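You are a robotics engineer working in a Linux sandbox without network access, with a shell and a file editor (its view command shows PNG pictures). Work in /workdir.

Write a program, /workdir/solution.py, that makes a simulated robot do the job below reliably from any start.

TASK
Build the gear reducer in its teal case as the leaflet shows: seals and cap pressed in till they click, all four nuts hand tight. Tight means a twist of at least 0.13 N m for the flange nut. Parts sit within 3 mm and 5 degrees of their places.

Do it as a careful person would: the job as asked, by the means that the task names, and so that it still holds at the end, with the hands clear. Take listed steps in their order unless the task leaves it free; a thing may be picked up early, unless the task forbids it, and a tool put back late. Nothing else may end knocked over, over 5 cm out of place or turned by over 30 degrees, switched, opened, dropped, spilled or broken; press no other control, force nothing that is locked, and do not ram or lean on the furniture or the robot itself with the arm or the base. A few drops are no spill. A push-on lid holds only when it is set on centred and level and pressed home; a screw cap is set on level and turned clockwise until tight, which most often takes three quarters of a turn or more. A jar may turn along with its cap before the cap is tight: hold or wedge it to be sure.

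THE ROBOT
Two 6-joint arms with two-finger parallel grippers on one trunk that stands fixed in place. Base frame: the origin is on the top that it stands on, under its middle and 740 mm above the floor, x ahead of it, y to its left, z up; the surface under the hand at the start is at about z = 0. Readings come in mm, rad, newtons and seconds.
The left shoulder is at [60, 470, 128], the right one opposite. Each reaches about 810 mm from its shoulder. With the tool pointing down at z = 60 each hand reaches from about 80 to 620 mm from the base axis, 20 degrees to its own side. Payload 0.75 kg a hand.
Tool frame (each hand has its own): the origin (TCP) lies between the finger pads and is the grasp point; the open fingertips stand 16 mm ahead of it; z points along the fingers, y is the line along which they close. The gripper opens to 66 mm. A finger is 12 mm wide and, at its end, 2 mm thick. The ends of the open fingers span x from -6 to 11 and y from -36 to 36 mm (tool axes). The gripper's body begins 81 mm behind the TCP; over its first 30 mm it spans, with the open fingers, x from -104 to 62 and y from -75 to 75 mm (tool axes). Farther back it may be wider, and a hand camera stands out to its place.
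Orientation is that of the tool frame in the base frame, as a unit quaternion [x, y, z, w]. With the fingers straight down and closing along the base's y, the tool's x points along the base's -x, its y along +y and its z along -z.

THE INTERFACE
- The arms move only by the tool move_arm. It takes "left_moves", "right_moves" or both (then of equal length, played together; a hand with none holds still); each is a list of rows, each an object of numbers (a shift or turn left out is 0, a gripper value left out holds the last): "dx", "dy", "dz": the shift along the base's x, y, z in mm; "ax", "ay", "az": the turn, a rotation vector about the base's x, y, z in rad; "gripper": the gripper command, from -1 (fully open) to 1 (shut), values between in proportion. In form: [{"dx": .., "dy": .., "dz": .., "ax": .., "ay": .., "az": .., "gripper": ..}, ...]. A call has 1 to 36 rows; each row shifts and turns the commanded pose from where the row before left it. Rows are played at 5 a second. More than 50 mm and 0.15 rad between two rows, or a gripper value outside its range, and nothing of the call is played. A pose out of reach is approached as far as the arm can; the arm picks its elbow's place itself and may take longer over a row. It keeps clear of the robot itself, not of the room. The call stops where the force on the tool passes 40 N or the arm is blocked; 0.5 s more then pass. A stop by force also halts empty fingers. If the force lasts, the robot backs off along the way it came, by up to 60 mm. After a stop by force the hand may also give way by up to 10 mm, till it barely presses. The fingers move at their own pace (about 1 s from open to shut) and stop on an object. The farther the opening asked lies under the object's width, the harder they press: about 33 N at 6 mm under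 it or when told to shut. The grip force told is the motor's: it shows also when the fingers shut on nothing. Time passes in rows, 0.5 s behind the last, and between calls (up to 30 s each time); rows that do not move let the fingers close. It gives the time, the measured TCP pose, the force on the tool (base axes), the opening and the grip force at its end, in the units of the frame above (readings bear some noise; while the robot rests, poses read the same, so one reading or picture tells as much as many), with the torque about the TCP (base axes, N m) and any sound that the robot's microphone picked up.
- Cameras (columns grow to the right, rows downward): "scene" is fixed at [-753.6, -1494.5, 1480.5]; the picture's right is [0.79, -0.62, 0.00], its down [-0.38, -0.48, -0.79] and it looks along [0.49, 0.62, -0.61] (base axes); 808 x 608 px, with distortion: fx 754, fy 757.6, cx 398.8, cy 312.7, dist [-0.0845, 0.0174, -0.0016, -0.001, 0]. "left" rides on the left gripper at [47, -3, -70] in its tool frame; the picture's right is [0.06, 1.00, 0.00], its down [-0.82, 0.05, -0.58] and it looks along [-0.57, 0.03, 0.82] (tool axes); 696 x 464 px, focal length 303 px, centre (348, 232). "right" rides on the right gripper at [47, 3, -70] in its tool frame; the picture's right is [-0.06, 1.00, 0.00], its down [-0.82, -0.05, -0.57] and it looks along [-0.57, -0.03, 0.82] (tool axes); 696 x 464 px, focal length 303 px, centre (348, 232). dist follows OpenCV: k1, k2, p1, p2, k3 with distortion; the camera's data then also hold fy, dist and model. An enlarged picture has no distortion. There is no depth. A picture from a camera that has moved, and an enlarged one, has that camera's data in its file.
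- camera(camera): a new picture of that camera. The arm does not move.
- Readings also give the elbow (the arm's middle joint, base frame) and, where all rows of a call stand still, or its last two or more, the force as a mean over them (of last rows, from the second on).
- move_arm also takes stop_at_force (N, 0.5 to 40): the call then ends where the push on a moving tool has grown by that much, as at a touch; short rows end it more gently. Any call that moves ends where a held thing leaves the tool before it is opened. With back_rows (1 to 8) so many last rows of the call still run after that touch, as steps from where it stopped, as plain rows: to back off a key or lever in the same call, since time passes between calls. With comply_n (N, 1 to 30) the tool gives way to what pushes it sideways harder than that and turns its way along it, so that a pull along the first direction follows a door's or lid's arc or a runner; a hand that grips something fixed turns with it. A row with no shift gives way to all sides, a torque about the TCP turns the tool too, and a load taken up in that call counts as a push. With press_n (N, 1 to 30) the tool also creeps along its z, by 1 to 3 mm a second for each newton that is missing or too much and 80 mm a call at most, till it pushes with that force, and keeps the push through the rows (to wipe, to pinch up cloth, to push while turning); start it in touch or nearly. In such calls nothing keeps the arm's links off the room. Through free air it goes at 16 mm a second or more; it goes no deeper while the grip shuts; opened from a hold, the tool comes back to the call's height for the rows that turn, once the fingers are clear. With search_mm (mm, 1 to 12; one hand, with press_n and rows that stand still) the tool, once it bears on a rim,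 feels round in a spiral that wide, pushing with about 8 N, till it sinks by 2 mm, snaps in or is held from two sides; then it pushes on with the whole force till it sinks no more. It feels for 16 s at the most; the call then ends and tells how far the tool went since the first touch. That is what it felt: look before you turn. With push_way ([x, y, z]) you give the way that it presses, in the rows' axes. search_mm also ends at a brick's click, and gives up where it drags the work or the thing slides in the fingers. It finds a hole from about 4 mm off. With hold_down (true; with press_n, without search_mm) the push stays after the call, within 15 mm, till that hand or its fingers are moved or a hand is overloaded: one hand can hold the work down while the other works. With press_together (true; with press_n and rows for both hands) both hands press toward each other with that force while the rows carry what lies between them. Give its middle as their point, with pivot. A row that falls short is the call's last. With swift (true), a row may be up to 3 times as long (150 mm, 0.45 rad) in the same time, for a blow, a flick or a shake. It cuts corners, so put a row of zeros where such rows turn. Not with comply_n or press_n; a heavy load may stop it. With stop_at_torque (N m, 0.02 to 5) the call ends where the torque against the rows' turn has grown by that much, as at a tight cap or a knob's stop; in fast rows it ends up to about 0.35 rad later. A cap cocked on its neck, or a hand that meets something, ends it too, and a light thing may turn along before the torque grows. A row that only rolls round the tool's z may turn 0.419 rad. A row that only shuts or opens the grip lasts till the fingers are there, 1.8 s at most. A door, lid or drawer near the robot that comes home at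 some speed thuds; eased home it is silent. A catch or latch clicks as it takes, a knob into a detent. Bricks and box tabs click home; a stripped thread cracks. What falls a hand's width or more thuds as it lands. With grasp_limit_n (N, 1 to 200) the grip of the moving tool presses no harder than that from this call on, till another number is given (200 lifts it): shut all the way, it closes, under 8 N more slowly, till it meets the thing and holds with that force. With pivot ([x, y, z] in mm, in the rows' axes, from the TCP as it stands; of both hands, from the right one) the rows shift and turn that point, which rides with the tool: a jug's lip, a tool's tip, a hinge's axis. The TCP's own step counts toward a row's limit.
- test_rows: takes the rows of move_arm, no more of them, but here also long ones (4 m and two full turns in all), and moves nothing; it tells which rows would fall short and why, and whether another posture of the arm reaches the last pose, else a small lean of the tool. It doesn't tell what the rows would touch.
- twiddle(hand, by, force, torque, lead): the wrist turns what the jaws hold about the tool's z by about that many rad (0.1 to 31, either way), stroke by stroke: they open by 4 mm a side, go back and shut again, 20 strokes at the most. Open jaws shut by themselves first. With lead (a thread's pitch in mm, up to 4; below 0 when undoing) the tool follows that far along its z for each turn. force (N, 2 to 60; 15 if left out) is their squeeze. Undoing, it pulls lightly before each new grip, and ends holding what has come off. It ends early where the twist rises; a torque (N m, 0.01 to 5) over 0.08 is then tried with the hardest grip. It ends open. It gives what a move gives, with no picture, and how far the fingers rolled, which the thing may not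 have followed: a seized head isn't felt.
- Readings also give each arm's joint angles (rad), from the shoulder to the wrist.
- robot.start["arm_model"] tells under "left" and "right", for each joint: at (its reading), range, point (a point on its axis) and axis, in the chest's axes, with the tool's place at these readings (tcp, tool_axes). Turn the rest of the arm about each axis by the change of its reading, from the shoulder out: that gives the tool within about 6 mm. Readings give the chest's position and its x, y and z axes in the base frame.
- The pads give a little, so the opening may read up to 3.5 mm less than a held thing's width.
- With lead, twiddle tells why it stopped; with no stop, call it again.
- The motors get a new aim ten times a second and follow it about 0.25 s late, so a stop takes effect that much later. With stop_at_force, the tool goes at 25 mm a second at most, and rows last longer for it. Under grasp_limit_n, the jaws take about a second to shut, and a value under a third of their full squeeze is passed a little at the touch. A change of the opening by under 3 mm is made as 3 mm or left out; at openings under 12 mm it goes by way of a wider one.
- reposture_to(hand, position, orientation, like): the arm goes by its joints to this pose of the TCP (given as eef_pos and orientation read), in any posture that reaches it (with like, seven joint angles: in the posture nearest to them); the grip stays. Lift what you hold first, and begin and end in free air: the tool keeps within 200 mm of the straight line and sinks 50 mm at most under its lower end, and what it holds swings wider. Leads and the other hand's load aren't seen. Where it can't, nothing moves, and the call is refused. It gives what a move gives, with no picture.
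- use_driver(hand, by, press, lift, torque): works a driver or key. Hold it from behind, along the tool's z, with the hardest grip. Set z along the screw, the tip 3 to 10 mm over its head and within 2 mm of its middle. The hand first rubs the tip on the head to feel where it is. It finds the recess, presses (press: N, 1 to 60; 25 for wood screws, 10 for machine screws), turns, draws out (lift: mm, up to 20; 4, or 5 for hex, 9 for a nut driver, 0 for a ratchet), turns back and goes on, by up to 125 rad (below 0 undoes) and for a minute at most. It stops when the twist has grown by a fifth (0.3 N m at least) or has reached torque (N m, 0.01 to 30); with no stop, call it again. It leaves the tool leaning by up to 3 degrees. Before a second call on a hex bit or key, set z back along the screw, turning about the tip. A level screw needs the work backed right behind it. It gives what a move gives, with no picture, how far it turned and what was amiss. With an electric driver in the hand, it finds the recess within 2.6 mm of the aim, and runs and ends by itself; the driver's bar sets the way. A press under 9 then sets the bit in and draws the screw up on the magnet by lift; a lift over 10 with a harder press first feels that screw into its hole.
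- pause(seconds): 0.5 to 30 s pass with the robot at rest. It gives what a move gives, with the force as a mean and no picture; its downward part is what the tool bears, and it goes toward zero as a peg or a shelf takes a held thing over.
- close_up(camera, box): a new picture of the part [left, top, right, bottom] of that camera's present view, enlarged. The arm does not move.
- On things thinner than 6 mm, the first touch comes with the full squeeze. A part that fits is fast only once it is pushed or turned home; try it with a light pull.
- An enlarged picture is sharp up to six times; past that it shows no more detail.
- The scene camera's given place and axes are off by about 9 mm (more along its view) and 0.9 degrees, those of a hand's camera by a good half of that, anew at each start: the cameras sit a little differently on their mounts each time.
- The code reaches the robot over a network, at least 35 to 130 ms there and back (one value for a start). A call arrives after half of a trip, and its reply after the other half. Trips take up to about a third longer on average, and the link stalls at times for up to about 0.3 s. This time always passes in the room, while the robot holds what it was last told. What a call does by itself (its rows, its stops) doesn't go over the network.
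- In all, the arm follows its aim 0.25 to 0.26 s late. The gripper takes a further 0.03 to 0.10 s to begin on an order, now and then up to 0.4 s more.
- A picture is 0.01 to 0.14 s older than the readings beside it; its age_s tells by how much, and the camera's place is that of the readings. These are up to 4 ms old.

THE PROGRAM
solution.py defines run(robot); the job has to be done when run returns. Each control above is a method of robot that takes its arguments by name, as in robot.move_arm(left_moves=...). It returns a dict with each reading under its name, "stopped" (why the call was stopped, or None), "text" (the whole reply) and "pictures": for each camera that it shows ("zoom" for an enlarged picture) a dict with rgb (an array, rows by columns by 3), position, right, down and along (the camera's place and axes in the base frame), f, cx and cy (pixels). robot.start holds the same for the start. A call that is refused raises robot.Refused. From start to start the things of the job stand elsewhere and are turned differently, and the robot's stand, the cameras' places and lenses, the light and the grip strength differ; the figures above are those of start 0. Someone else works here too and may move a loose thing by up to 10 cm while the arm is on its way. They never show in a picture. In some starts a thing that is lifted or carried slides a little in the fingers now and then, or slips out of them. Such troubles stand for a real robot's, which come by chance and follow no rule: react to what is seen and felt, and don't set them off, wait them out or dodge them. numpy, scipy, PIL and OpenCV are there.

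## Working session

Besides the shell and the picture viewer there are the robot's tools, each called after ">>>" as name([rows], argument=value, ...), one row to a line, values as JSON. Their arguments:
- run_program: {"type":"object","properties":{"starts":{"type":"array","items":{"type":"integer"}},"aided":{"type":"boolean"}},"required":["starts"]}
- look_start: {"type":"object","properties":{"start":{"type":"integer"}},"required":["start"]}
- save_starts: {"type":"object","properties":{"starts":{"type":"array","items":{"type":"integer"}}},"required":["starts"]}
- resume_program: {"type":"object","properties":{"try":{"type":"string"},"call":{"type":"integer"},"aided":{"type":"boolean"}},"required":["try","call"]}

Start 0 reads:
clock: 0.0
left_eef_pos: [349.9, 57.1, 254.4]
left_orientation: [0.0, 1.0, 0.005, -0.004]
left_wrist_force: [0.2, 0.5, 0.7]
left_torque: [-0.01, 0.0, 0.0]
left_gripper_width: 66.0
left_gripper_force: 0.1
left_joint angles: [0.958, 0.71, 0.0, 0.384, 0.0, 2.061, 0.956]
left_elbow: [198.0, 273.0, 316.0]
right_eef_pos: [432.1, -420.7, 255.7]
right_orientation: [0.001, 1.0, -0.002, -0.005]
right_wrist_force: [0.2, 0.4, 0.3]
right_torque: [0.0, 0.03, -0.01]
right_gripper_width: 66.0
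right_gripper_force: 0.0
right_joint angles: [0.133, 0.066, 0.0, 1.398, -0.002, 1.689, 0.133]
right_elbow: [138.9, -458.8, 423.0]
chest position: [-0.1, 0.1, 128.0]
chest axes: [[1.0, 0.0004, 0.0], [-0.0004, 1.0, 0.0], [0.0, 0.0, 1.0]]
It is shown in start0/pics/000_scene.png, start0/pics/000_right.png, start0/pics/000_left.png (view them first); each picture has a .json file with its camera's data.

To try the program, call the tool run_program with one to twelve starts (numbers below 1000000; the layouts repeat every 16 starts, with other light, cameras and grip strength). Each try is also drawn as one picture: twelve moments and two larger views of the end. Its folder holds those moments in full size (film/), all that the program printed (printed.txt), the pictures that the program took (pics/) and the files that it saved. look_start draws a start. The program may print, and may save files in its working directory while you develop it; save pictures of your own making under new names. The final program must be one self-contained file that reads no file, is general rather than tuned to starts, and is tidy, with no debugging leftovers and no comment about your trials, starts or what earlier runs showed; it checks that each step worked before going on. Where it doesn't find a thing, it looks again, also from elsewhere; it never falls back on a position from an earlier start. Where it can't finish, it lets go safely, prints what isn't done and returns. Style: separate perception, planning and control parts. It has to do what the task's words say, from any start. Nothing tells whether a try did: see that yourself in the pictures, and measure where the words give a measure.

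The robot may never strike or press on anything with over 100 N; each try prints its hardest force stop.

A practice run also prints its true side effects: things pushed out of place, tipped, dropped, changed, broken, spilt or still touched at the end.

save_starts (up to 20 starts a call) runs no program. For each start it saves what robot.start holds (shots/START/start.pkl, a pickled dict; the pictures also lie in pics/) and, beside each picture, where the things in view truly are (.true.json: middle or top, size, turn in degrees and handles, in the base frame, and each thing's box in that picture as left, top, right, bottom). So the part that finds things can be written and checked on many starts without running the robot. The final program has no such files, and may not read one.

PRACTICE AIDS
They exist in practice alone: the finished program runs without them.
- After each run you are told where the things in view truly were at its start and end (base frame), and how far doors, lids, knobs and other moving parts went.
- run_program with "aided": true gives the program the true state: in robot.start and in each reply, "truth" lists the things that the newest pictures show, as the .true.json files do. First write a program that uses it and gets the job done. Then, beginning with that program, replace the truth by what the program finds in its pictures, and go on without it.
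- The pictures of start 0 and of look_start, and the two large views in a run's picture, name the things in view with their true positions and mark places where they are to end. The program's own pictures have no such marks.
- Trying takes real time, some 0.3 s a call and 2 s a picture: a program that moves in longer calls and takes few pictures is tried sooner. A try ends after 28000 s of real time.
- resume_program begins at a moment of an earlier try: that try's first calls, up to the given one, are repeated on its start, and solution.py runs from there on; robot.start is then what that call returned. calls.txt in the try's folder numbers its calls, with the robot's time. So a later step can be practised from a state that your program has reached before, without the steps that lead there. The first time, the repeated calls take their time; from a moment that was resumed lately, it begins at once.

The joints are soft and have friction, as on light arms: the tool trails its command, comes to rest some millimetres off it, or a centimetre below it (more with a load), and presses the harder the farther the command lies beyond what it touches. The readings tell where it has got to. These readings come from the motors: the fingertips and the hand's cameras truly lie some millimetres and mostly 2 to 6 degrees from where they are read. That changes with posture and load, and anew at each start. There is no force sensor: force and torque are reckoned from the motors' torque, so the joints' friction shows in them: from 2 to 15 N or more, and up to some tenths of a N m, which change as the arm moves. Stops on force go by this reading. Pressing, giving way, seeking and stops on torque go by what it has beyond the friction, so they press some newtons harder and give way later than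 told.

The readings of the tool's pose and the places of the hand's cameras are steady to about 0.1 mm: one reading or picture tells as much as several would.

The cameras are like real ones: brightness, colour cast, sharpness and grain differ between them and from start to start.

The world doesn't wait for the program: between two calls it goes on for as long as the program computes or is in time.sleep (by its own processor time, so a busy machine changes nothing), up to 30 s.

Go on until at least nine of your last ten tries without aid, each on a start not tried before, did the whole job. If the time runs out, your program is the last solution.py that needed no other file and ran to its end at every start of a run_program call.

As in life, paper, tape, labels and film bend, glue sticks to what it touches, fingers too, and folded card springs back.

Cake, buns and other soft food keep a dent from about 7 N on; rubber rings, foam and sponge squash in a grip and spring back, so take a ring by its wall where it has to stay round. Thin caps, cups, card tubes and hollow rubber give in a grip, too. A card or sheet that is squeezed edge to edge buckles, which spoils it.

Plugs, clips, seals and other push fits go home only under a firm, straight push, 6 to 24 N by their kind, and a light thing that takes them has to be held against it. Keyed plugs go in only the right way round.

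```bash
cd /workdir; ls -laR . | head -50; nproc; free -g; python3 -c "import cv2, numpy, scipy; print(cv2.__version__, numpy.__version__, scipy.__version__)"; pip list 2>/dev/null | head -80
```

```text
.:
total 16
drwxr-xr-x  4 agent agent 4096 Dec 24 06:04 .
drwxr-xr-x 22 root  root  4096 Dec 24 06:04 ..
drwxr-xr-x  2 agent agent 4096 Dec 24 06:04 pics
drwxr-xr-x  3 agent agent 4096 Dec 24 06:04 start0

./pics:
total 8
drwxr-xr-x 2 agent agent 4096 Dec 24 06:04 .
drwxr-xr-x 4 agent agent 4096 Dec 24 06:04 ..

./start0:
total 12
drwxr-xr-x 3 agent agent 4096 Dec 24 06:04 .
drwxr-xr-x 4 agent agent 4096 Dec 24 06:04 ..
drwxr-xr-x 2 agent agent 4096 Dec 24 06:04 pics

./start0/pics:
total 1624
drwxr-xr-x 2 agent agent   4096 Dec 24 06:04 .
drwxr-xr-x 3 agent agent   4096 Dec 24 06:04 ..
-rw-r--r-- 1 agent agent    194 Jan  1  1970 000_left.json
-rw-r--r-- 1 agent agent 429063 Jan  1  1970 000_left.png
-rw-r--r-- 1 agent agent    198 Jan  1  1970 000_right.json
-rw-r--r-- 1 agent agent 437203 Jan  1  1970 000_right.png
-rw-r--r-- 1 agent agent    278 Jan  1  1970 000_scene.json
-rw-r--r-- 1 agent agent 773261 Jan  1  1970 000_scene.png
2
               total        used        free      shared  buff/cache   available
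Mem:               3           0           3           0           0           3
Swap:              0           0           0
4.12.0 2.3.5 1.16.1
```

View /workdir/start0/pics/000_scene.png

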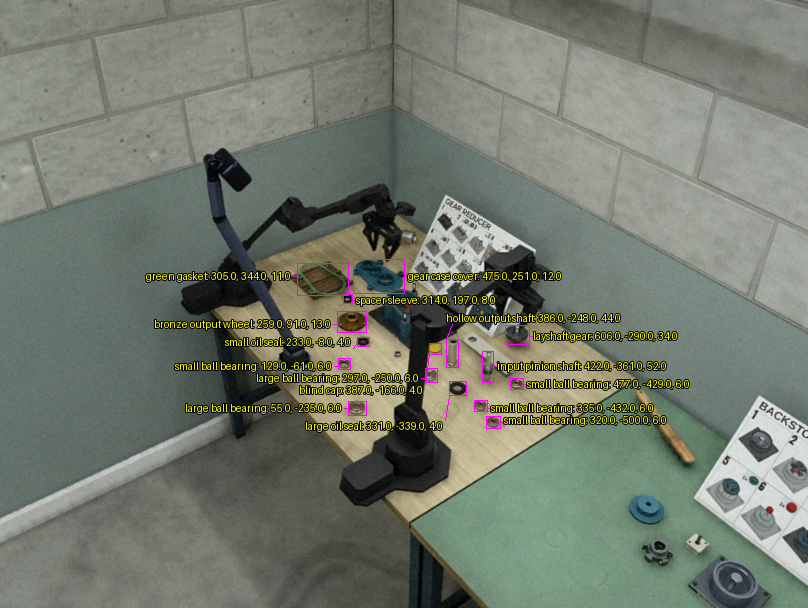

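View /workdir/start0/pics/000_right.png

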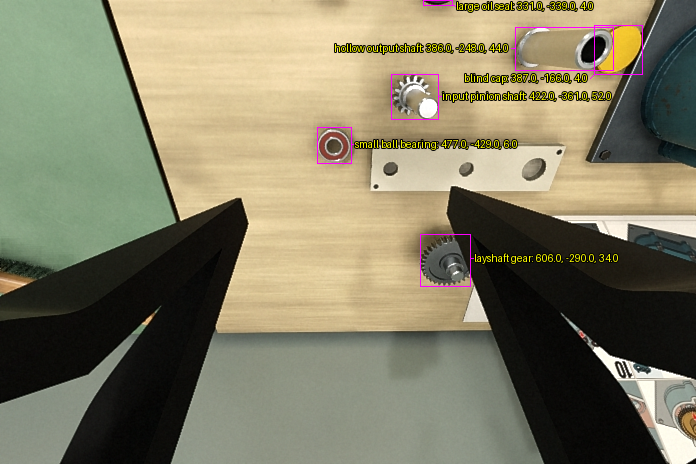

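View /workdir/start0/pics/000_left.png

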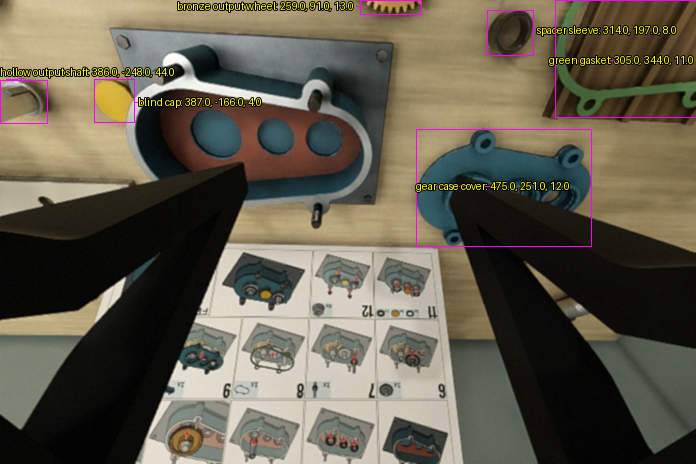

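>>> save_starts(starts=[0,1,2,3,4,5,6,7,8,9,10,11,12,13,14,15])

```text
shots/0: start.pkl, pics/000_scene.true.json, pics/000_right.true.json, pics/000_left.true.json
shots/1: start.pkl, pics/000_scene.true.json, pics/000_right.true.json, pics/000_left.true.json
shots/2: start.pkl, pics/000_scene.true.json, pics/000_right.true.json, pics/000_left.true.json
shots/3: start.pkl, pics/000_scene.true.json, pics/000_right.true.json, pics/000_left.true.json
shots/4: start.pkl, pics/000_scene.true.json, pics/000_right.true.json, pics/000_left.true.json
shots/5: start.pkl, pics/000_scene.true.json, pics/000_right.true.json, pics/000_left.true.json
shots/6: start.pkl, pics/000_scene.true.json, pics/000_right.true.json, pics/000_left.true.json
shots/7: start.pkl, pics/000_scene.true.json, pics/000_right.true.json, pics/000_left.true.json
shots/8: start.pkl, pics/000_scene.true.json, pics/000_right.true.json, pics/000_left.true.json
shots/9: start.pkl, pics/000_scene.true.json, pics/000_right.true.json, pics/000_left.true.json
shots/10: start.pkl, pics/000_scene.true.json, pics/000_right.true.json, pics/000_left.true.json
shots/11: start.pkl, pics/000_scene.true.json, pics/000_right.true.json, pics/000_left.true.json
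shots/12: start.pkl, pics/000_scene.true.json, pics/000_right.true.json, pics/000_left.true.json
shots/13: start.pkl, pics/000_scene.true.json, pics/000_right.true.json, pics/000_left.true.json
shots/14: start.pkl, pics/000_scene.true.json, pics/000_right.true.json, pics/000_left.true.json
shots/15: start.pkl, pics/000_scene.true.json, pics/000_right.true.json, pics/000_left.true.json
```

```bash
cd /workdir; cat start0/pics/*.json; ls -R shots | head -40
```

```text
{"position": [303.5, 53.8, 323.8], "right": [-0.0594, 0.9982, 0.0109], "down": [0.8219, 0.0428, 0.5681], "along": [0.5667, 0.0427, -0.8229], "f": 302.7, "cx": 348.0, "cy": 232.0, "age_s": 0.051}{"position": [385.3, -417.4, 326.6], "right": [0.0601, 0.9981, -0.0055], "down": [0.8234, -0.0464, 0.5656], "along": [0.5643, -0.0385, -0.8247], "f": 302.7, "cx": 348.0, "cy": 232.0, "age_s": 0.045}{"position": [-753.6, -1494.5, 1480.5], "right": [0.7852, -0.6192, 0.0], "down": [-0.3807, -0.4827, -0.7887], "along": [0.4884, 0.6193, -0.6148], "f": 754.0, "cx": 398.8, "cy": 312.7, "fy": 757.6, "dist": [-0.0845, 0.0174, -0.0016, -0.001, 0], "model": "radial", "age_s": 0.051}shots:
0
1
10
11
12
13
14
15
2
3
4
5
6
7
8
9

shots/0:
pics
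start.pkl

shots/0/pics:
000_left.json
000_left.png
000_left.true.json
000_right.json
000_right.png
000_right.true.json
000_scene.json
000_scene.png
000_scene.true.json

shots/1:
pics
start.pkl

shots/1/pics:
000_left.json
000_left.png
```

```bash
cd /workdir; for f in shots/0/pics/*.true.json; do echo $f; cat $f; echo; done; python3 -c "
import pickle
d=pickle.load(open('shots/0/start.pkl','rb'))
for k,v in d.items():
    if k!='pictures': print(k, v)
for k,v in d['pictures'].items(): print(k, {a:(b if a!='rgb' else b.shape) for a,b in v.items()})
"
```

```text
shots/0/pics/000_left.true.json
{"time_s": 0.0, "things": [{"name": "small ball bearing", "centre": [320.0, -500.0, 6.0], "size": [35.0, 35.0, 11.0], "yaw": 29.0, "tilt": 0, "foot_top_z": [0.0, 11.0]}, {"name": "small ball bearing", "centre": [129.0, -61.0, 6.0], "size": [35.0, 35.0, 11.0], "yaw": 150.0, "tilt": 0, "foot_top_z": [0.0, 11.0]}, {"name": "large ball bearing", "centre": [55.0, -235.0, 6.0], "size": [47.0, 47.0, 12.0], "yaw": 141.0, "tilt": 0, "foot_top_z": [0.0, 12.0]}, {"name": "small ball bearing", "centre": [335.0, -432.0, 6.0], "size": [35.0, 35.0, 11.0], "yaw": 107.0, "tilt": 0, "foot_top_z": [0.0, 11.0]}, {"name": "small ball bearing", "centre": [477.0, -429.0, 6.0], "size": [35.0, 35.0, 11.0], "yaw": -178.0, "tilt": 0, "foot_top_z": [0.0, 11.0]}, {"name": "large ball bearing", "centre": [297.0, -250.0, 6.0], "size": [47.0, 47.0, 12.0], "yaw": 170.0, "tilt": 0, "foot_top_z": [0.0, 12.0]}, {"name": "hollow output shaft", "centre": [386.0, -248.0, 44.0], "size": [31.0, 31.0, 88.0], "yaw": -135.0, "tilt": 0, "foot_top_z": [0.0, 88.0], "box": [0, 80, 47, 123]}, {"name": "input pinion shaft", "centre": [422.0, -361.0, 52.0], "size": [32.0, 31.0, 104.0], "yaw": 72.0, "tilt": 0, "foot_top_z": [0.0,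 104.0]}, {"name": "layshaft gear", "centre": [606.0, -290.0, 34.0], "size": [72.0, 72.0, 68.0], "yaw": -9.0, "tilt": 0, "foot_top_z": [0.0, 69.0]}, {"name": "bronze output wheel", "centre": [259.0, 91.0, 13.0], "size": [92.0, 92.0, 26.0], "yaw": 167.0, "tilt": 0, "foot_top_z": [0.0, 26.0], "box": [360, 0, 421, 14]}, {"name": "spacer sleeve", "centre": [314.0, 197.0, 8.0], "size": [32.0, 32.0, 16.0], "yaw": -45.0, "tilt": 0, "foot_top_z": [0.0, 17.0], "box": [487, 10, 533, 55]}, {"name": "green gasket", "centre": [305.0, 344.0, 11.0], "size": [209.0, 151.0, 2.0], "yaw": -90.0, "tilt": 0, "foot_top_z": [10.0, 12.0], "box": [555, 0, 696, 117]}, {"name": "gear case cover", "centre": [475.0, 251.0, 12.0], "size": [209.0, 151.0, 23.0], "yaw": -90.0, "tilt": 0, "foot_top_z": [0.0, 23.0], "box": [416, 129, 591, 246]}, {"name": "small oil seal", "centre": [233.0, -8.0, 4.0], "size": [38.0, 38.0, 8.0], "yaw": 39.0, "tilt": 0, "foot_top_z": [0.0, 8.0]}, {"name": "blind cap", "centre": [387.0, -166.0, 4.0], "size": [38.0, 38.0, 8.0], "yaw": -168.0, "tilt": 0, "foot_top_z": [0.0, 8.0], "box": [94, 79, 134, 122]}, {"name": "large oil seal", "centre": [331.0, -339.0, 4.0], "size": [50.0, 50.0, 8.0], "yaw": -169.0, "tilt": 0, "foot_top_z": [0.0, 8.0]}]}
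shots/0/pics/000_right.true.json
{"time_s": 0.0, "things": [{"name": "small ball bearing", "centre": [320.0, -500.0, 6.0], "size": [35.0, 35.0, 11.0], "yaw": 29.0, "tilt": 0, "foot_top_z": [0.0, 11.0]}, {"name": "small ball bearing", "centre": [129.0, -61.0, 6.0], "size": [35.0, 35.0, 11.0], "yaw": 150.0, "tilt": 0, "foot_top_z": [0.0, 11.0]}, {"name": "large ball bearing", "centre": [55.0, -235.0, 6.0], "size": [47.0, 47.0, 12.0], "yaw": 141.0, "tilt": 0, "foot_top_z": [0.0, 12.0]}, {"name": "small ball bearing", "centre": [335.0, -432.0, 6.0], "size": [35.0, 35.0, 11.0], "yaw": 107.0, "tilt": 0, "foot_top_z": [0.0, 11.0]}, {"name": "small ball bearing", "centre": [477.0, -429.0, 6.0], "size": [35.0, 35.0, 11.0], "yaw": -178.0, "tilt": 0, "foot_top_z": [0.0, 11.0], "box": [317, 127, 351, 163]}, {"name": "large ball bearing", "centre": [297.0, -250.0, 6.0], "size": [47.0, 47.0, 12.0], "yaw": 170.0, "tilt": 0, "foot_top_z": [0.0, 12.0]}, {"name": "hollow output shaft", "centre": [386.0, -248.0, 44.0], "size": [31.0, 31.0, 88.0], "yaw": -135.0, "tilt": 0, "foot_top_z": [0.0, 88.0], "box": [515, 27, 613, 70]}, {"name": "input pinion shaft", "centre": [422.0, -361.0, 52.0], "size": [32.0, 31.0, 104.0], "yaw": 72.0, "tilt": 0, "foot_top_z": [0.0, 104.0], "box": [391, 74, 438, 119]}, {"name": "layshaft gear", "centre": [606.0, -290.0, 34.0], "size": [72.0, 72.0, 68.0], "yaw": -9.0, "tilt": 0, "foot_top_z": [0.0, 69.0], "box": [420, 234, 470, 286]}, {"name": "bronze output wheel", "centre": [259.0, 91.0, 13.0], "size": [92.0, 92.0, 26.0], "yaw": 167.0, "tilt": 0, "foot_top_z": [0.0, 26.0]}, {"name": "spacer sleeve", "centre": [314.0, 197.0, 8.0], "size": [32.0, 32.0, 16.0], "yaw": -45.0, "tilt": 0, "foot_top_z": [0.0, 17.0]}, {"name": "green gasket", "centre": [305.0, 344.0, 11.0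], "size": [209.0, 151.0, 2.0], "yaw": -90.0, "tilt": 0, "foot_top_z": [10.0, 12.0]}, {"name": "gear case cover", "centre": [475.0, 251.0, 12.0], "size": [209.0, 151.0, 23.0], "yaw": -90.0, "tilt": 0, "foot_top_z": [0.0, 23.0]}, {"name": "small oil seal", "centre": [233.0, -8.0, 4.0], "size": [38.0, 38.0, 8.0], "yaw": 39.0, "tilt": 0, "foot_top_z": [0.0, 8.0]}, {"name": "blind cap", "centre": [387.0, -166.0, 4.0], "size": [38.0, 38.0, 8.0], "yaw": -168.0, "tilt": 0, "foot_top_z": [0.0, 8.0], "box": [594, 25, 642, 74]}, {"name": "large oil seal", "centre": [331.0, -339.0, 4.0], "size": [50.0, 50.0, 8.0], "yaw": -169.0, "tilt": 0, "foot_top_z": [0.0, 8.0], "box": [423, 0, 452, 5]}]}
shots/0/pics/000_scene.true.json
{"time_s": 0.0, "things": [{"name": "small ball bearing", "centre": [320.0, -500.0, 6.0], "size": [35.0, 35.0, 11.0], "yaw": 29.0, "tilt": 0, "foot_top_z": [0.0, 11.0], "box": [486, 416, 500, 428]}, {"name": "small ball bearing", "centre": [129.0, -61.0, 6.0], "size": [35.0, 35.0, 11.0], "yaw": 150.0, "tilt": 0, "foot_top_z": [0.0, 11.0], "box": [338, 358, 350, 369]}, {"name": "large ball bearing", "centre": [55.0, -235.0, 6.0], "size": [47.0, 47.0, 12.0], "yaw": 141.0, "tilt": 0, "foot_top_z": [0.0, 12.0], "box": [348, 401, 366, 415]}, {"name": "small ball bearing", "centre": [335.0, -432.0, 6.0], "size": [35.0, 35.0, 11.0], "yaw": 107.0, "tilt": 0, "foot_top_z": [0.0, 11.0], "box": [474, 400, 487, 411]}, {"name": "small ball bearing", "centre": [477.0, -429.0, 6.0], "size": [35.0, 35.0, 11.0], "yaw": -178.0, "tilt": 0, "foot_top_z": [0.0, 11.0], "box": [510, 378, 523, 389]}, {"name": "large ball bearing", "centre": [297.0, -250.0, 6.0], "size": [47.0, 47.0, 12.0], "yaw": 170.0, "tilt": 0, "foot_top_z": [0.0, 12.0], "box": [425, 368, 437, 382]}, {"name": "hollow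 output shaft", "centre": [386.0, -248.0, 44.0], "size": [31.0, 31.0, 88.0], "yaw": -135.0, "tilt": 0, "foot_top_z": [0.0, 88.0], "box": [446, 339, 458, 367]}, {"name": "input pinion shaft", "centre": [422.0, -361.0, 52.0], "size": [32.0, 31.0, 104.0], "yaw": 72.0, "tilt": 0, "foot_top_z": [0.0, 104.0], "box": [482, 351, 493, 382]}, {"name": "layshaft gear", "centre": [606.0, -290.0, 34.0], "size": [72.0, 72.0, 68.0], "yaw": -9.0, "tilt": 0, "foot_top_z": [0.0, 69.0], "box": [505, 325, 529, 344]}, {"name": "bronze output wheel", "centre": [259.0, 91.0, 13.0], "size": [92.0, 92.0, 26.0], "yaw": 167.0, "tilt": 0, "foot_top_z": [0.0, 26.0], "box": [337, 311, 366, 332]}, {"name": "spacer sleeve", "centre": [314.0, 197.0, 8.0], "size": [32.0, 32.0, 16.0], "yaw": -45.0, "tilt": 0, "foot_top_z": [0.0, 17.0], "box": [343, 294, 352, 303]}, {"name": "green gasket", "centre": [305.0, 344.0, 11.0], "size": [209.0, 151.0, 2.0], "yaw": -90.0, "tilt": 0, "foot_top_z": [10.0, 12.0], "box": [297, 263, 348, 295]}, {"name": "gear case cover", "centre": [475.0, 251.0, 12.0], "size": [209.0, 151.0, 23.0], "yaw": -90.0, "tilt": 0, "foot_top_z": [0.0, 23.0], "box": [353, 259, 404, 293]}, {"name": "small oil seal", "centre": [233.0, -8.0, 4.0], "size": [38.0, 38.0, 8.0], "yaw": 39.0, "tilt": 0, "foot_top_z": [0.0, 8.0], "box": [357, 337, 369, 346]}, {"name": "blind cap", "centre": [387.0, -166.0, 4.0], "size": [38.0, 38.0, 8.0], "yaw": -168.0, "tilt": 0, "foot_top_z": [0.0, 8.0], "box": [429, 343, 441, 354]}, {"name": "large oil seal", "centre": [331.0, -339.0, 4.0], "size": [50.0, 50.0, 8.0], "yaw": -169.0, "tilt": 0, "foot_top_z": [0.0, 8.0], "box": [449, 381, 466, 395]}]}
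stopped None
text clock: 0.0
left_eef_pos: [349.9, 57.1, 254.4]
left_orientation: [0.0, 1.0, 0.005, -0.004]
left_wrist_force: [0.2, 0.5, 0.7]
left_torque: [-0.01, 0.0, 0.0]
left_gripper_width: 66.0
left_gripper_force: 0.1
left_joint angles: [0.958, 0.71, 0.0, 0.384, 0.0, 2.061, 0.956]
left_elbow: [198.0, 273.0, 316.0]
right_eef_pos: [432.1, -420.7, 255.7]
right_orientation: [0.001, 1.0, -0.002, -0.005]
right_wrist_force: [0.2, 0.4, 0.3]
right_torque: [0.0, 0.03, -0.01]
right_gripper_width: 66.0
right_gripper_force: 0.0
right_joint angles: [0.133, 0.066, 0.0, 1.398, -0.002, 1.689, 0.133]
right_elbow: [138.9, -458.8, 423.0]
chest position: [-0.1, 0.1, 128.0]
chest axes: [[1.0, 0.0004, 0.0], [-0.0004, 1.0, 0.0], [0.0, 0.0, 1.0]]
clock 0.0
left_eef_pos [349.9, 57.1, 254.4]
left_orientation [0.0, 1.0, 0.005, -0.004]
left_wrist_force [0.2, 0.5, 0.7]
left_torque [-0.01, 0.0, 0.0]
left_gripper_width 66.0
left_gripper_force 0.1
left_joint angles [0.958, 0.71, 0.0, 0.384, 0.0, 2.061, 0.956]
left_elbow [198.0, 273.0, 316.0]
right_eef_pos [432.1, -420.7, 255.7]
right_orientation [0.001, 1.0, -0.002, -0.005]
right_wrist_force [0.2, 0.4, 0.3]
right_torque [0.0, 0.03, -0.01]
right_gripper_width 66.0
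right_gripper_force 0.0
right_joint angles [0.133, 0.066, 0.0, 1.398, -0.002, 1.689, 0.133]
right_elbow [138.9, -458.8, 423.0]
chest position [-0.1, 0.1, 128.0]
chest axes [[1.0, 0.0004, 0.0], [-0.0004, 1.0, 0.0], [0.0, 0.0, 1.0]]
arm_model {'left': {'at': [0.95836, 0.71105, 0.0, 0.38327, 0.00087, 2.06141, 0.95679], 'range': [[-3.05433, 3.05433], [-1.81514, 1.22173], [0.0, 0.0], [0.03491, 3.10669], [-3.05433, 3.05433], [-1.8326, 2.19911], [-3.05433, 3.05433]], 'point': [[60.0, 470.0, -48.0], [60.0, 470.0, 0.0], [60.0, 470.0, 0.0], [198.5, 272.9, 188.5], [300.7, 127.5, 280.2], [351.7, 54.8, 326.1], [350.8, 55.9, 221.4]], 'axis': [[0.0, 0.0, -1.0], [0.8182, 0.5749, 0.0], [0.0, 0.0, 0.0], [0.8182, 0.5749, 0.0], [-0.5109, 0.7271, -0.4587], [0.8185, 0.5746, -0.0008], [0.0087, -0.0111, 0.9999]], 'slides': [False, False, False, False, False, False, False], 'tcp': [350.1, 57.0, 126.4], 'tool_axes': [[-1.0, 0.0011, 0.0079], [0.0012, 0.9999, 0.0111], [-0.0079, 0.0111, -0.9999]]}, 'right': {'at': [0.13247, 0.06615, 0.0, 1.39801, -0.00192, 1.68965, 0.13282], 'range': [[-3.05433, 3.05433], [-1.81514, 1.22173], [0.0, 0.0], [0.03491, 3.10669], [-3.05433, 3.05433], [-1.8326, 2.19911], [-3.05433, 3.05433]], 'point': [[60.0, -470.0, -48.0], [60.0, -470.0, 0.0], [60.0, -470.0, 0.0], [138.5, -459.5, 295.4], [335.7, -433.3, 316.7], [434.2, -420.1, 327.4], [433.0, -420.5, 222.7]], 'axis': [[0.0, 0.0, 1.0], [-0.1321, 0.9912, 0.0], [0.0, 0.0, 0.0], [-0.1321, 0.9912, 0.0], [0.9856, 0.1313, 0.1065], [-0.1319, 0.9913, -0.002], [-0.0117, -0.0036, -0.9999]], 'slides': [False, False, False, False, False, False, False], 'tcp': [432.0, -420.8, 127.7], 'tool_axes': [[-0.9999, 0.0015, 0.0109], [0.0014, 1.0, -0.0036], [-0.0109, -0.0036, -0.9999]]}}
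scene {'position': array([ -753.6, -1494.5,  1480.5]), 'right': array([ 0.7852, -0.6192,  0.    ]), 'down': array([-0.3807, -0.4827, -0.7887]), 'along': array([ 0.4884,  0.6193, -0.6148]), 'f': 754.0, 'cx': 398.8, 'cy': 312.7, 'fy': 757.6, 'dist': array([-0.0845,  0.0174, -0.0016, -0.001 ,  0.    ]), 'model': 'radial', 'age_s': 0.051, 'rgb': (608, 808, 3)}
right {'position': array([ 385.3, -417.4,  326.6]), 'right': array([ 0.0601,  0.9981, -0.0055]), 'down': array([ 0.8234, -0.0464,  0.5656]), 'along': array([ 0.5643, -0.0385, -0.8247]), 'f': 302.7, 'cx': 348.0, 'cy': 232.0, 'age_s': 0.045, 'rgb': (464, 696, 3)}
left {'position': array([303.5,  53.8, 323.8]), 'right': array([-0.0594,  0.9982,  0.0109]), 'down': array([0.8219, 0.0428, 0.5681]), 'along': array([ 0.5667,  0.0427, -0.8229]), 'f': 302.7, 'cx': 348.0, 'cy': 232.0, 'age_s': 0.051, 'rgb': (464, 696, 3)}
```

```bash
cd /workdir; python3 -c "
import cv2, numpy as np
ims=[cv2.imread(f'shots/{i}/pics/000_scene.png') for i in range(16)]
for k in range(4):
    g=np.vstack([np.hstack(ims[4*k:4*k+2]),np.hstack(ims[4*k+2:4*k+4])])
    cv2.imwrite(f'pics/sc{k}.png',g)
"
```

```text
(no output)
```

View /workdir/pics/sc0.png

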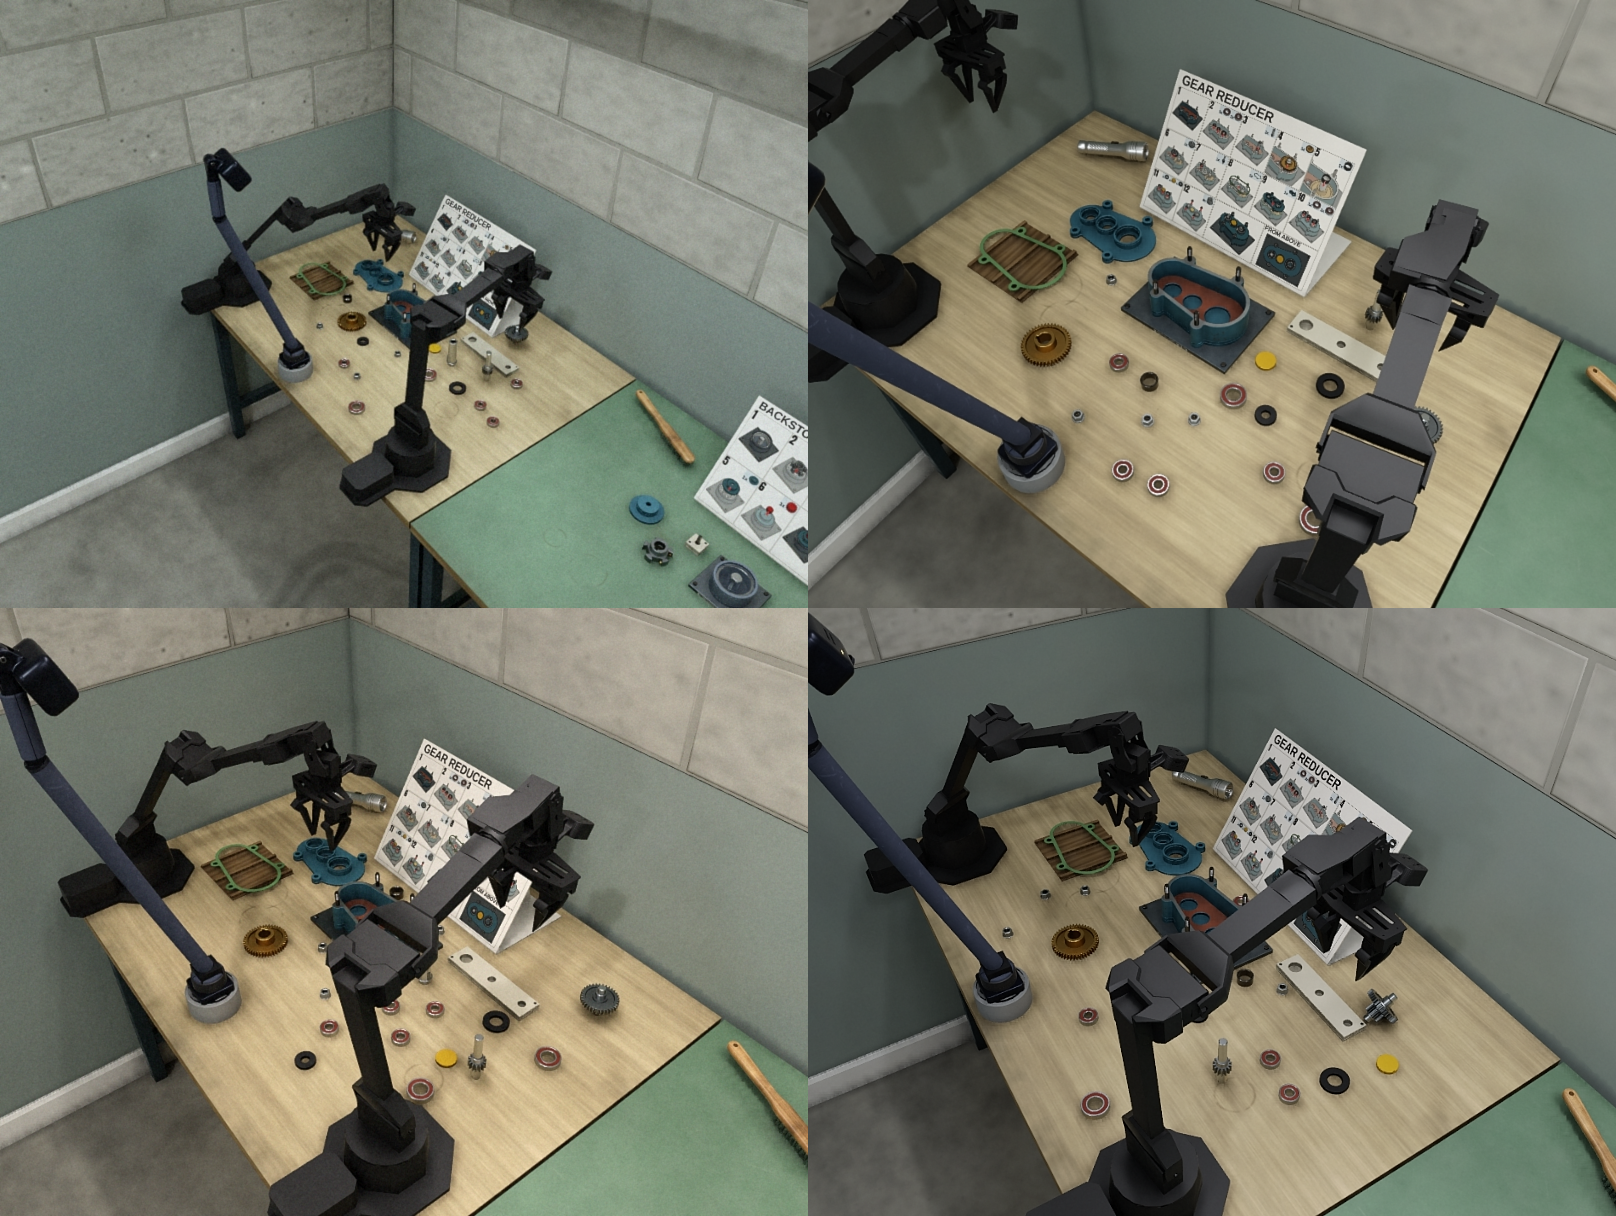

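View /workdir/pics/sc1.png

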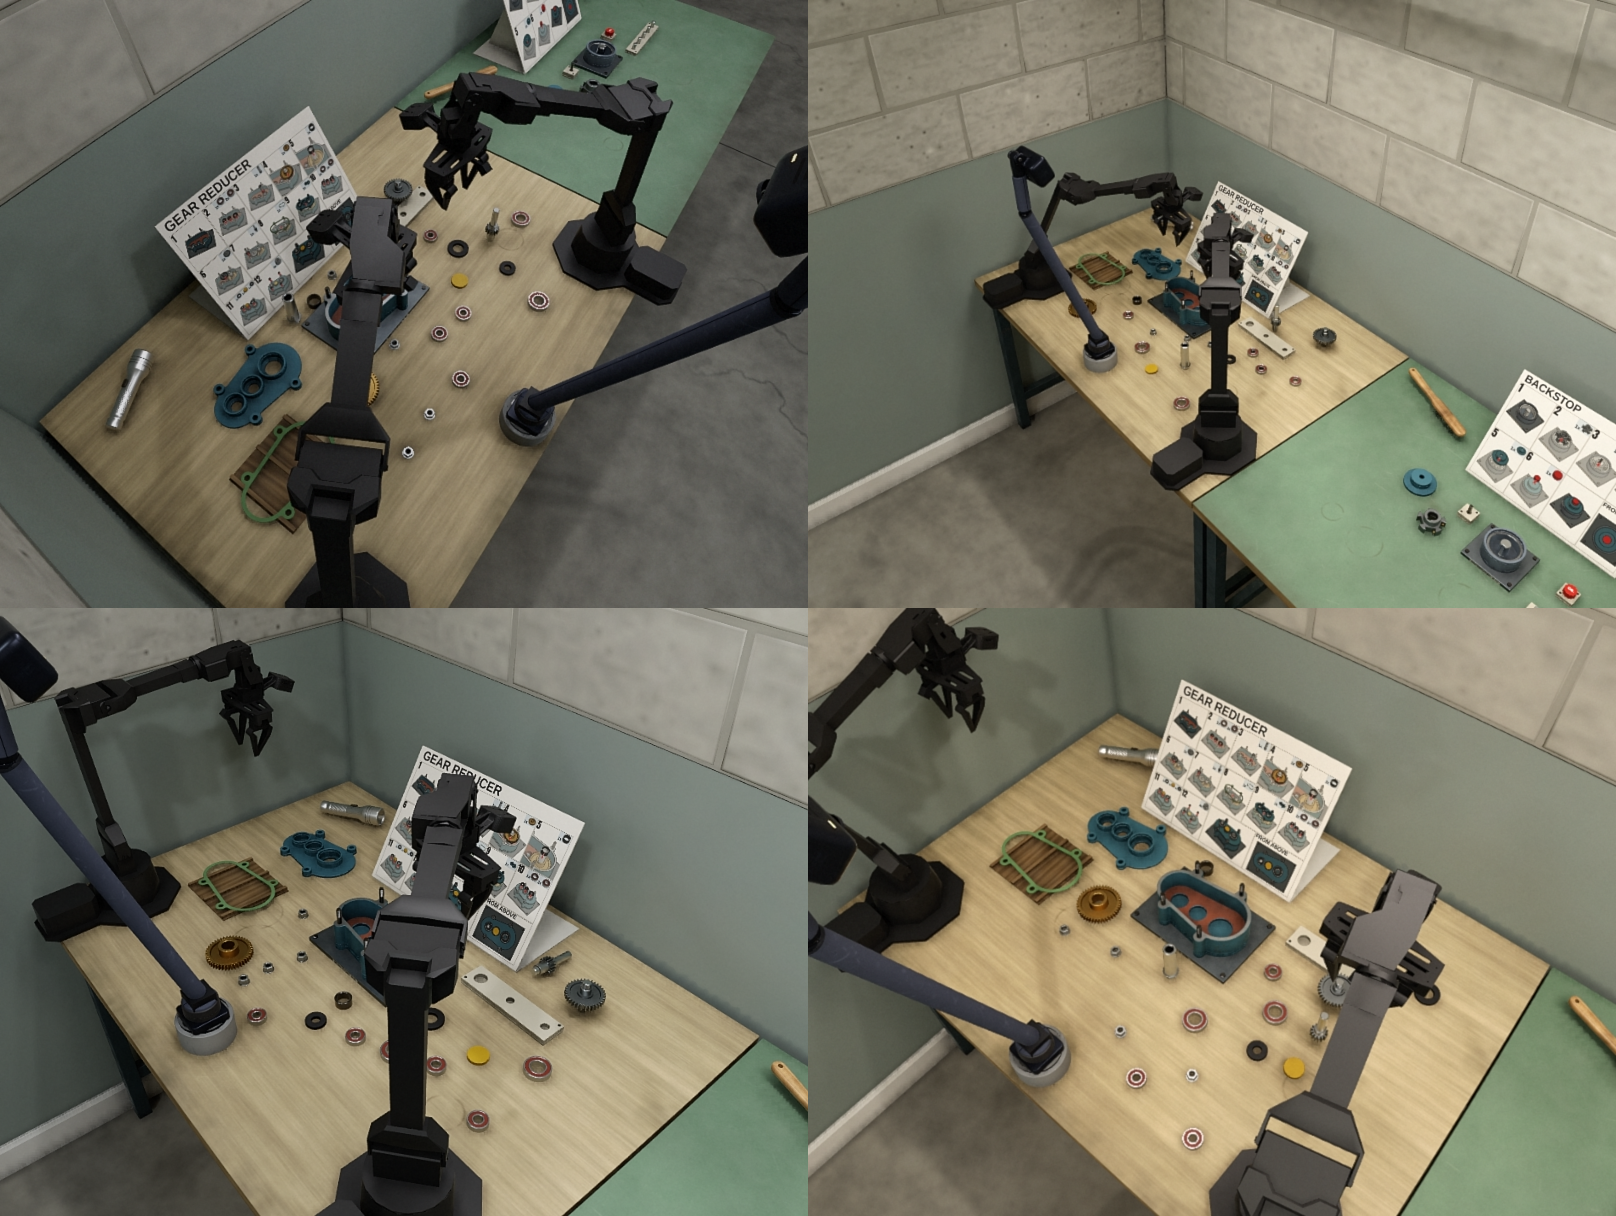

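```bash
cd /workdir; cat > lay.py <<'E'
import json,pickle,collections
for s in range(16):
    th={}
    L=[]
    for c in ['scene','left','right']:
        for t in json.load(open(f'shots/{s}/pics/000_{c}.true.json'))['things']:
            k=(t['name'],tuple(t['centre']))
            th[k]=t
    d=pickle.load(open(f'shots/{s}/start.pkl','rb'))
    print('start',s,'n',len(th),'L',d['left_eef_pos'],'R',d['right_eef_pos'],'cam',d['pictures']['scene']['position'],d['pictures']['scene']['f'], d['pictures']['left']['f'], d['chest position'])
    for k,t in sorted(th.items()):
        if t['tilt']!=0 or t['name'] not in ('small ball bearing','large ball bearing','small oil seal','large oil seal','blind cap','spacer sleeve'):
            print('   ',t['name'],t['centre'],t['yaw'],t['tilt'], t['size'] if t['tilt'] else '')
E
python3 lay.py
```

```text
start 0 n 16 L [349.9, 57.1, 254.4] R [432.1, -420.7, 255.7] cam [ -753.6 -1494.5  1480.5] 754.0 302.7 [-0.1, 0.1, 128.0]
    bronze output wheel [259.0, 91.0, 13.0] 167.0 0 
    gear case cover [475.0, 251.0, 12.0] -90.0 0 
    green gasket [305.0, 344.0, 11.0] -90.0 0 
    hollow output shaft [386.0, -248.0, 44.0] -135.0 0 
    input pinion shaft [422.0, -361.0, 52.0] 72.0 0 
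    layshaft gear [606.0, -290.0, 34.0] -9.0 0 
start 1 n 16 L [397.0, 470.7, 281.9] R [383.4, -418.8, 286.2] cam [-207.3 -498.8  987.8] 660.5 302.7 [0.1, 0.1, 127.9]
    bronze output wheel [181.0, 151.0, 13.0] -154.0 0 
    flange nut [107.0, 3.0, 6.0] 139.0 0 
    gear case cover [475.0, 251.0, 12.0] -90.0 0 
    green gasket [305.0, 344.0, 11.0] -90.0 0 
    input pinion shaft [577.0, -307.0, 52.0] 108.0 0 
    layshaft gear [415.0, -478.0, 34.0] 163.0 0 
start 2 n 16 L [289.3, 25.7, 254.3] R [355.3, -425.0, 325.0] cam [ -310.5 -1005.4  1037.3] 754.0 302.7 [0.0, 0.2, 127.9]
    bronze output wheel [164.0, 93.0, 13.0] 161.0 0 
    gear case cover [425.0, 251.0, 12.0] -90.0 0 
    green gasket [255.0, 344.0, 11.0] -90.0 0 
    hollow output shaft [354.0, -198.0, 44.0] -2.0 0 
    input pinion shaft [277.0, -434.0, 52.0] -87.0 0 
    layshaft gear [552.0, -464.0, 34.0] -164.0 0 
start 3 n 16 L [288.1, 37.0, 253.8] R [394.0, -431.3, 292.1] cam [-155.5 -955.9 1039. ] 754.0 302.7 [-0.1, -0.1, 128.0]
    bronze output wheel [173.0, 72.0, 13.0] -171.0 0 
    gear case cover [475.0, 251.0, 12.0] -90.0 0 
    green gasket [305.0, 344.0, 11.0] -90.0 0 
    hollow output shaft [313.0, -121.0, 44.0] -135.0 0 
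    input pinion shaft [250.0, -347.0, 52.0] -72.0 0 
    layshaft gear [564.0, -378.0, 27.0] -90.0 50 [72.0, 72.0, 68.0]
start 4 n 16 L [276.7, 88.5, 287.7] R [308.8, -174.3, 299.0] cam [-22.6 430.9 971.9] 524.1 302.7 [-0.1, 0.1, 128.0]
    bronze output wheel [308.0, 139.0, 13.0] -82.0 0 
    gear case cover [475.0, 251.0, 12.0] -90.0 0 
    green gasket [305.0, 344.0, 11.0] -90.0 0 
    hollow output shaft [518.0, 91.0, 44.0] -137.0 0 
    input pinion shaft [291.0, -352.0, 52.0] 99.0 0 
    layshaft gear [544.0, -324.0, 34.0] 106.0 0 
start 5 n 16 L [340.9, 98.4, 254.9] R [303.7, -183.3, 255.5] cam [ -813.4 -1479.8  1483.1] 754.0 302.7 [0.1, 0.1, 128.0]
    bronze output wheel [91.0, 248.0, 13.0] 86.0 0 
    flange nut [474.0, 8.0, 6.0] 86.0 0 
    gear case cover [425.0, 301.0, 12.0] -90.0 0 
    green gasket [255.0, 394.0, 11.0] -90.0 0 
    hollow output shaft [178.0, -179.0, 44.0] -14.0 0 
    input pinion shaft [498.0, -226.0, 52.0] -35.0 0 
    layshaft gear [565.0, -369.0, 34.0] -169.0 0 
start 6 n 16 L [396.1, 469.4, 251.0] R [340.4, -243.5, 256.3] cam [-301.1 -911.6  970.1] 754.0 302.7 [-0.0, 0.0, 128.0]
    bronze output wheel [133.0, 160.0, 13.0] 5.0 0 
    flange nut [236.0, 60.0, 6.0] -109.0 0 
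    gear case cover [462.0, 338.0, 12.0] -87.0 0 
    green gasket [255.0, 344.0, 11.0] -90.0 0 
    input pinion shaft [581.0, -266.0, 15.0] -90.0 98 [32.0, 31.0, 104.0]
    layshaft gear [540.0, -376.0, 34.0] -27.0 0 
start 7 n 16 L [300.2, 470.4, 325.9] R [284.9, -402.5, 340.2] cam [-162.9 -510.7 1078. ] 659.1 302.7 [-0.0, -0.1, 128.0]
    bronze output wheel [306.0, 166.0, 13.0] -85.0 0 
    gear case cover [475.0, 251.0, 12.0] -90.0 0 
    green gasket [305.0, 344.0, 11.0] -90.0 0 
    hollow output shaft [280.0, -55.0, 44.0] 128.0 0 
    input pinion shaft [342.0, -349.0, 52.0] 108.0 0 
    layshaft gear [434.0, -327.0, 34.0] -142.0 0 
start 8 n 16 L [278.1, 83.0, 280.2] R [322.3, -146.9, 255.5] cam [-262.  -628.7 1243.1] 754.0 302.7 [-0.2, -0.0, 127.9]
    bronze output wheel [258.0, 148.0, 13.0] -178.0 0 
    gear case cover [475.0, 251.0, 12.0] -90.0 0 
    green gasket [305.0, 344.0, 11.0] -90.0 0 
    hollow output shaft [407.0, -468.0, 44.0] -108.0 0 
    input pinion shaft [456.0, -282.0, 52.0] -55.0 0 
    layshaft gear [638.0, -332.0, 34.0] 23.0 0 
start 9 n 16 L [349.2, 62.2, 254.1] R [309.0, -173.4, 256.4] cam [-122.5 -614.9 1299. ] 754.0 302.7 [0.1, -0.0, 128.0]
    bronze output wheel [221.0, 192.0, 13.0] -102.0 0 
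    gear case cover [425.0, 301.0, 12.0] -90.0 0 
    green gasket [255.0, 394.0, 11.0] -90.0 0 
    hollow output shaft [188.0, -171.0, 44.0] 94.0 0 
    input pinion shaft [83.0, -139.0, 52.0] 153.0 0 
    layshaft gear [574.0, -376.0, 34.0] 11.0 0 
start 10 n 16 L [349.8, 61.4, 253.6] R [300.1, -188.2, 299.2] cam [-269.9  480.2 1001.2] 744.0 302.7 [0.0, 0.0, 128.1]
    bronze output wheel [127.0, 208.0, 13.0] 16.0 0 
    gear case cover [425.0, 301.0, 12.0] -90.0 0 
    green gasket [255.0, 394.0, 11.0] -90.0 0 
    hollow output shaft [555.0, -256.0, 44.0] -179.0 0 
    input pinion shaft [218.0, -83.0, 52.0] 158.0 0 
    layshaft gear [506.0, -370.0, 34.0] -10.0 0 
start 11 n 16 L [289.7, 21.2, 254.5] R [276.3, -222.0, 329.9] cam [-125.9  400.9  996.9] 661.9 302.7 [0.3, 0.2, 128.0]
    bronze output wheel [270.0, 166.0, 13.0] -89.0 0 
    gear case cover [475.0, 251.0, 12.0] -90.0 0 
    green gasket [305.0, 344.0, 11.0] -90.0 0 
    hollow output shaft [637.0, -304.0, 44.0] -59.0 0 
    input pinion shaft [420.0, -249.0, 52.0] -61.0 0 
    layshaft gear [437.0, -439.0, 34.0] 15.0 0 
start 12 n 16 L [288.1, 35.0, 254.2] R [428.2, -414.9, 256.3] cam [ -291.1 -1187.6  1345. ] 754.0 302.7 [-0.1, 0.0, 128.0]
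    bronze output wheel [317.0, 172.0, 13.0] -88.0 0 
    gear case cover [475.0, 251.0, 12.0] -90.0 0 
    green gasket [305.0, 344.0, 11.0] -90.0 0 
    hollow output shaft [515.0, -158.0, 44.0] 22.0 0 
    input pinion shaft [635.0, -330.0, 52.0] -12.0 0 
    layshaft gear [500.0, -368.0, 38.0] -90.0 0 
start 13 n 16 L [396.4, 470.4, 250.2] R [335.0, -250.8, 256.4] cam [-184.6  423.5 1012.6] 754.0 302.7 [0.0, 0.0, 127.8]
    bronze output wheel [117.0, 108.0, 13.0] -28.0 0 
    gear case cover [425.0, 251.0, 12.0] -90.0 0 
    green gasket [255.0, 344.0, 11.0] -90.0 0 
    hollow output shaft [459.0, 80.0, 44.0] -26.0 0 
    input pinion shaft [183.0, -404.0, 52.0] 129.0 0 
    layshaft gear [328.0, -421.0, 34.0] 115.0 0 
start 14 n 16 L [350.0, 59.4, 254.9] R [305.0, -286.8, 330.1] cam [-123.9  429.5  998.1] 587.3 302.7 [-0.0, -0.1, 127.8]
    bronze output wheel [203.0, 144.0, 13.0] -91.0 0 
    gear case cover [425.0, 251.0, 12.0] -90.0 0 
    green gasket [255.0, 344.0, 11.0] -90.0 0 
    hollow output shaft [65.0, -224.0, 44.0] 117.0 0 
    input pinion shaft [271.0, -208.0, 52.0] -92.0 0 
    layshaft gear [582.0, -330.0, 34.0] -22.0 0 
start 15 n 16 L [348.6, 67.0, 254.5] R [326.8, -262.1, 256.5] cam [-217.1  -45.2 1500.8] 754.0 302.7 [-0.0, 0.1, 127.9]
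    bronze output wheel [232.0, 208.0, 13.0] -163.0 0 
    gear case cover [421.0, 305.0, 12.0] -90.0 0 
    green gasket [252.0, 395.0, 11.0] -91.0 0 
    hollow output shaft [356.0, -378.0, 44.0] 175.0 0 
    input pinion shaft [182.0, -196.0, 52.0] 4.0 0 
    layshaft gear [608.0, -396.0, 34.0] 37.0 0 
```

```bash
cd /workdir; cat > solution.py <<'E'
import numpy as np, cv2
def run(robot):
    print(robot.start.keys())
    for i,box in enumerate([[330,60,570,300],[345,80,465,170],[440,100,560,200],[330,130,450,220],[420,160,550,250],[330,170,450,260],[400,200,520,300],[300,230,480,380],[250,180,370,280],[150,210,290,310]]):
        r=robot.close_up(camera='scene',box=box)
        p=r['pictures']['zoom']
        print(r['text'][:400], {k:(v if k!='rgb' else v.shape) for k,v in p.items()})
    print([x for x in dir(robot) if not x.startswith('__')])
E
```

```text
(no output)
```

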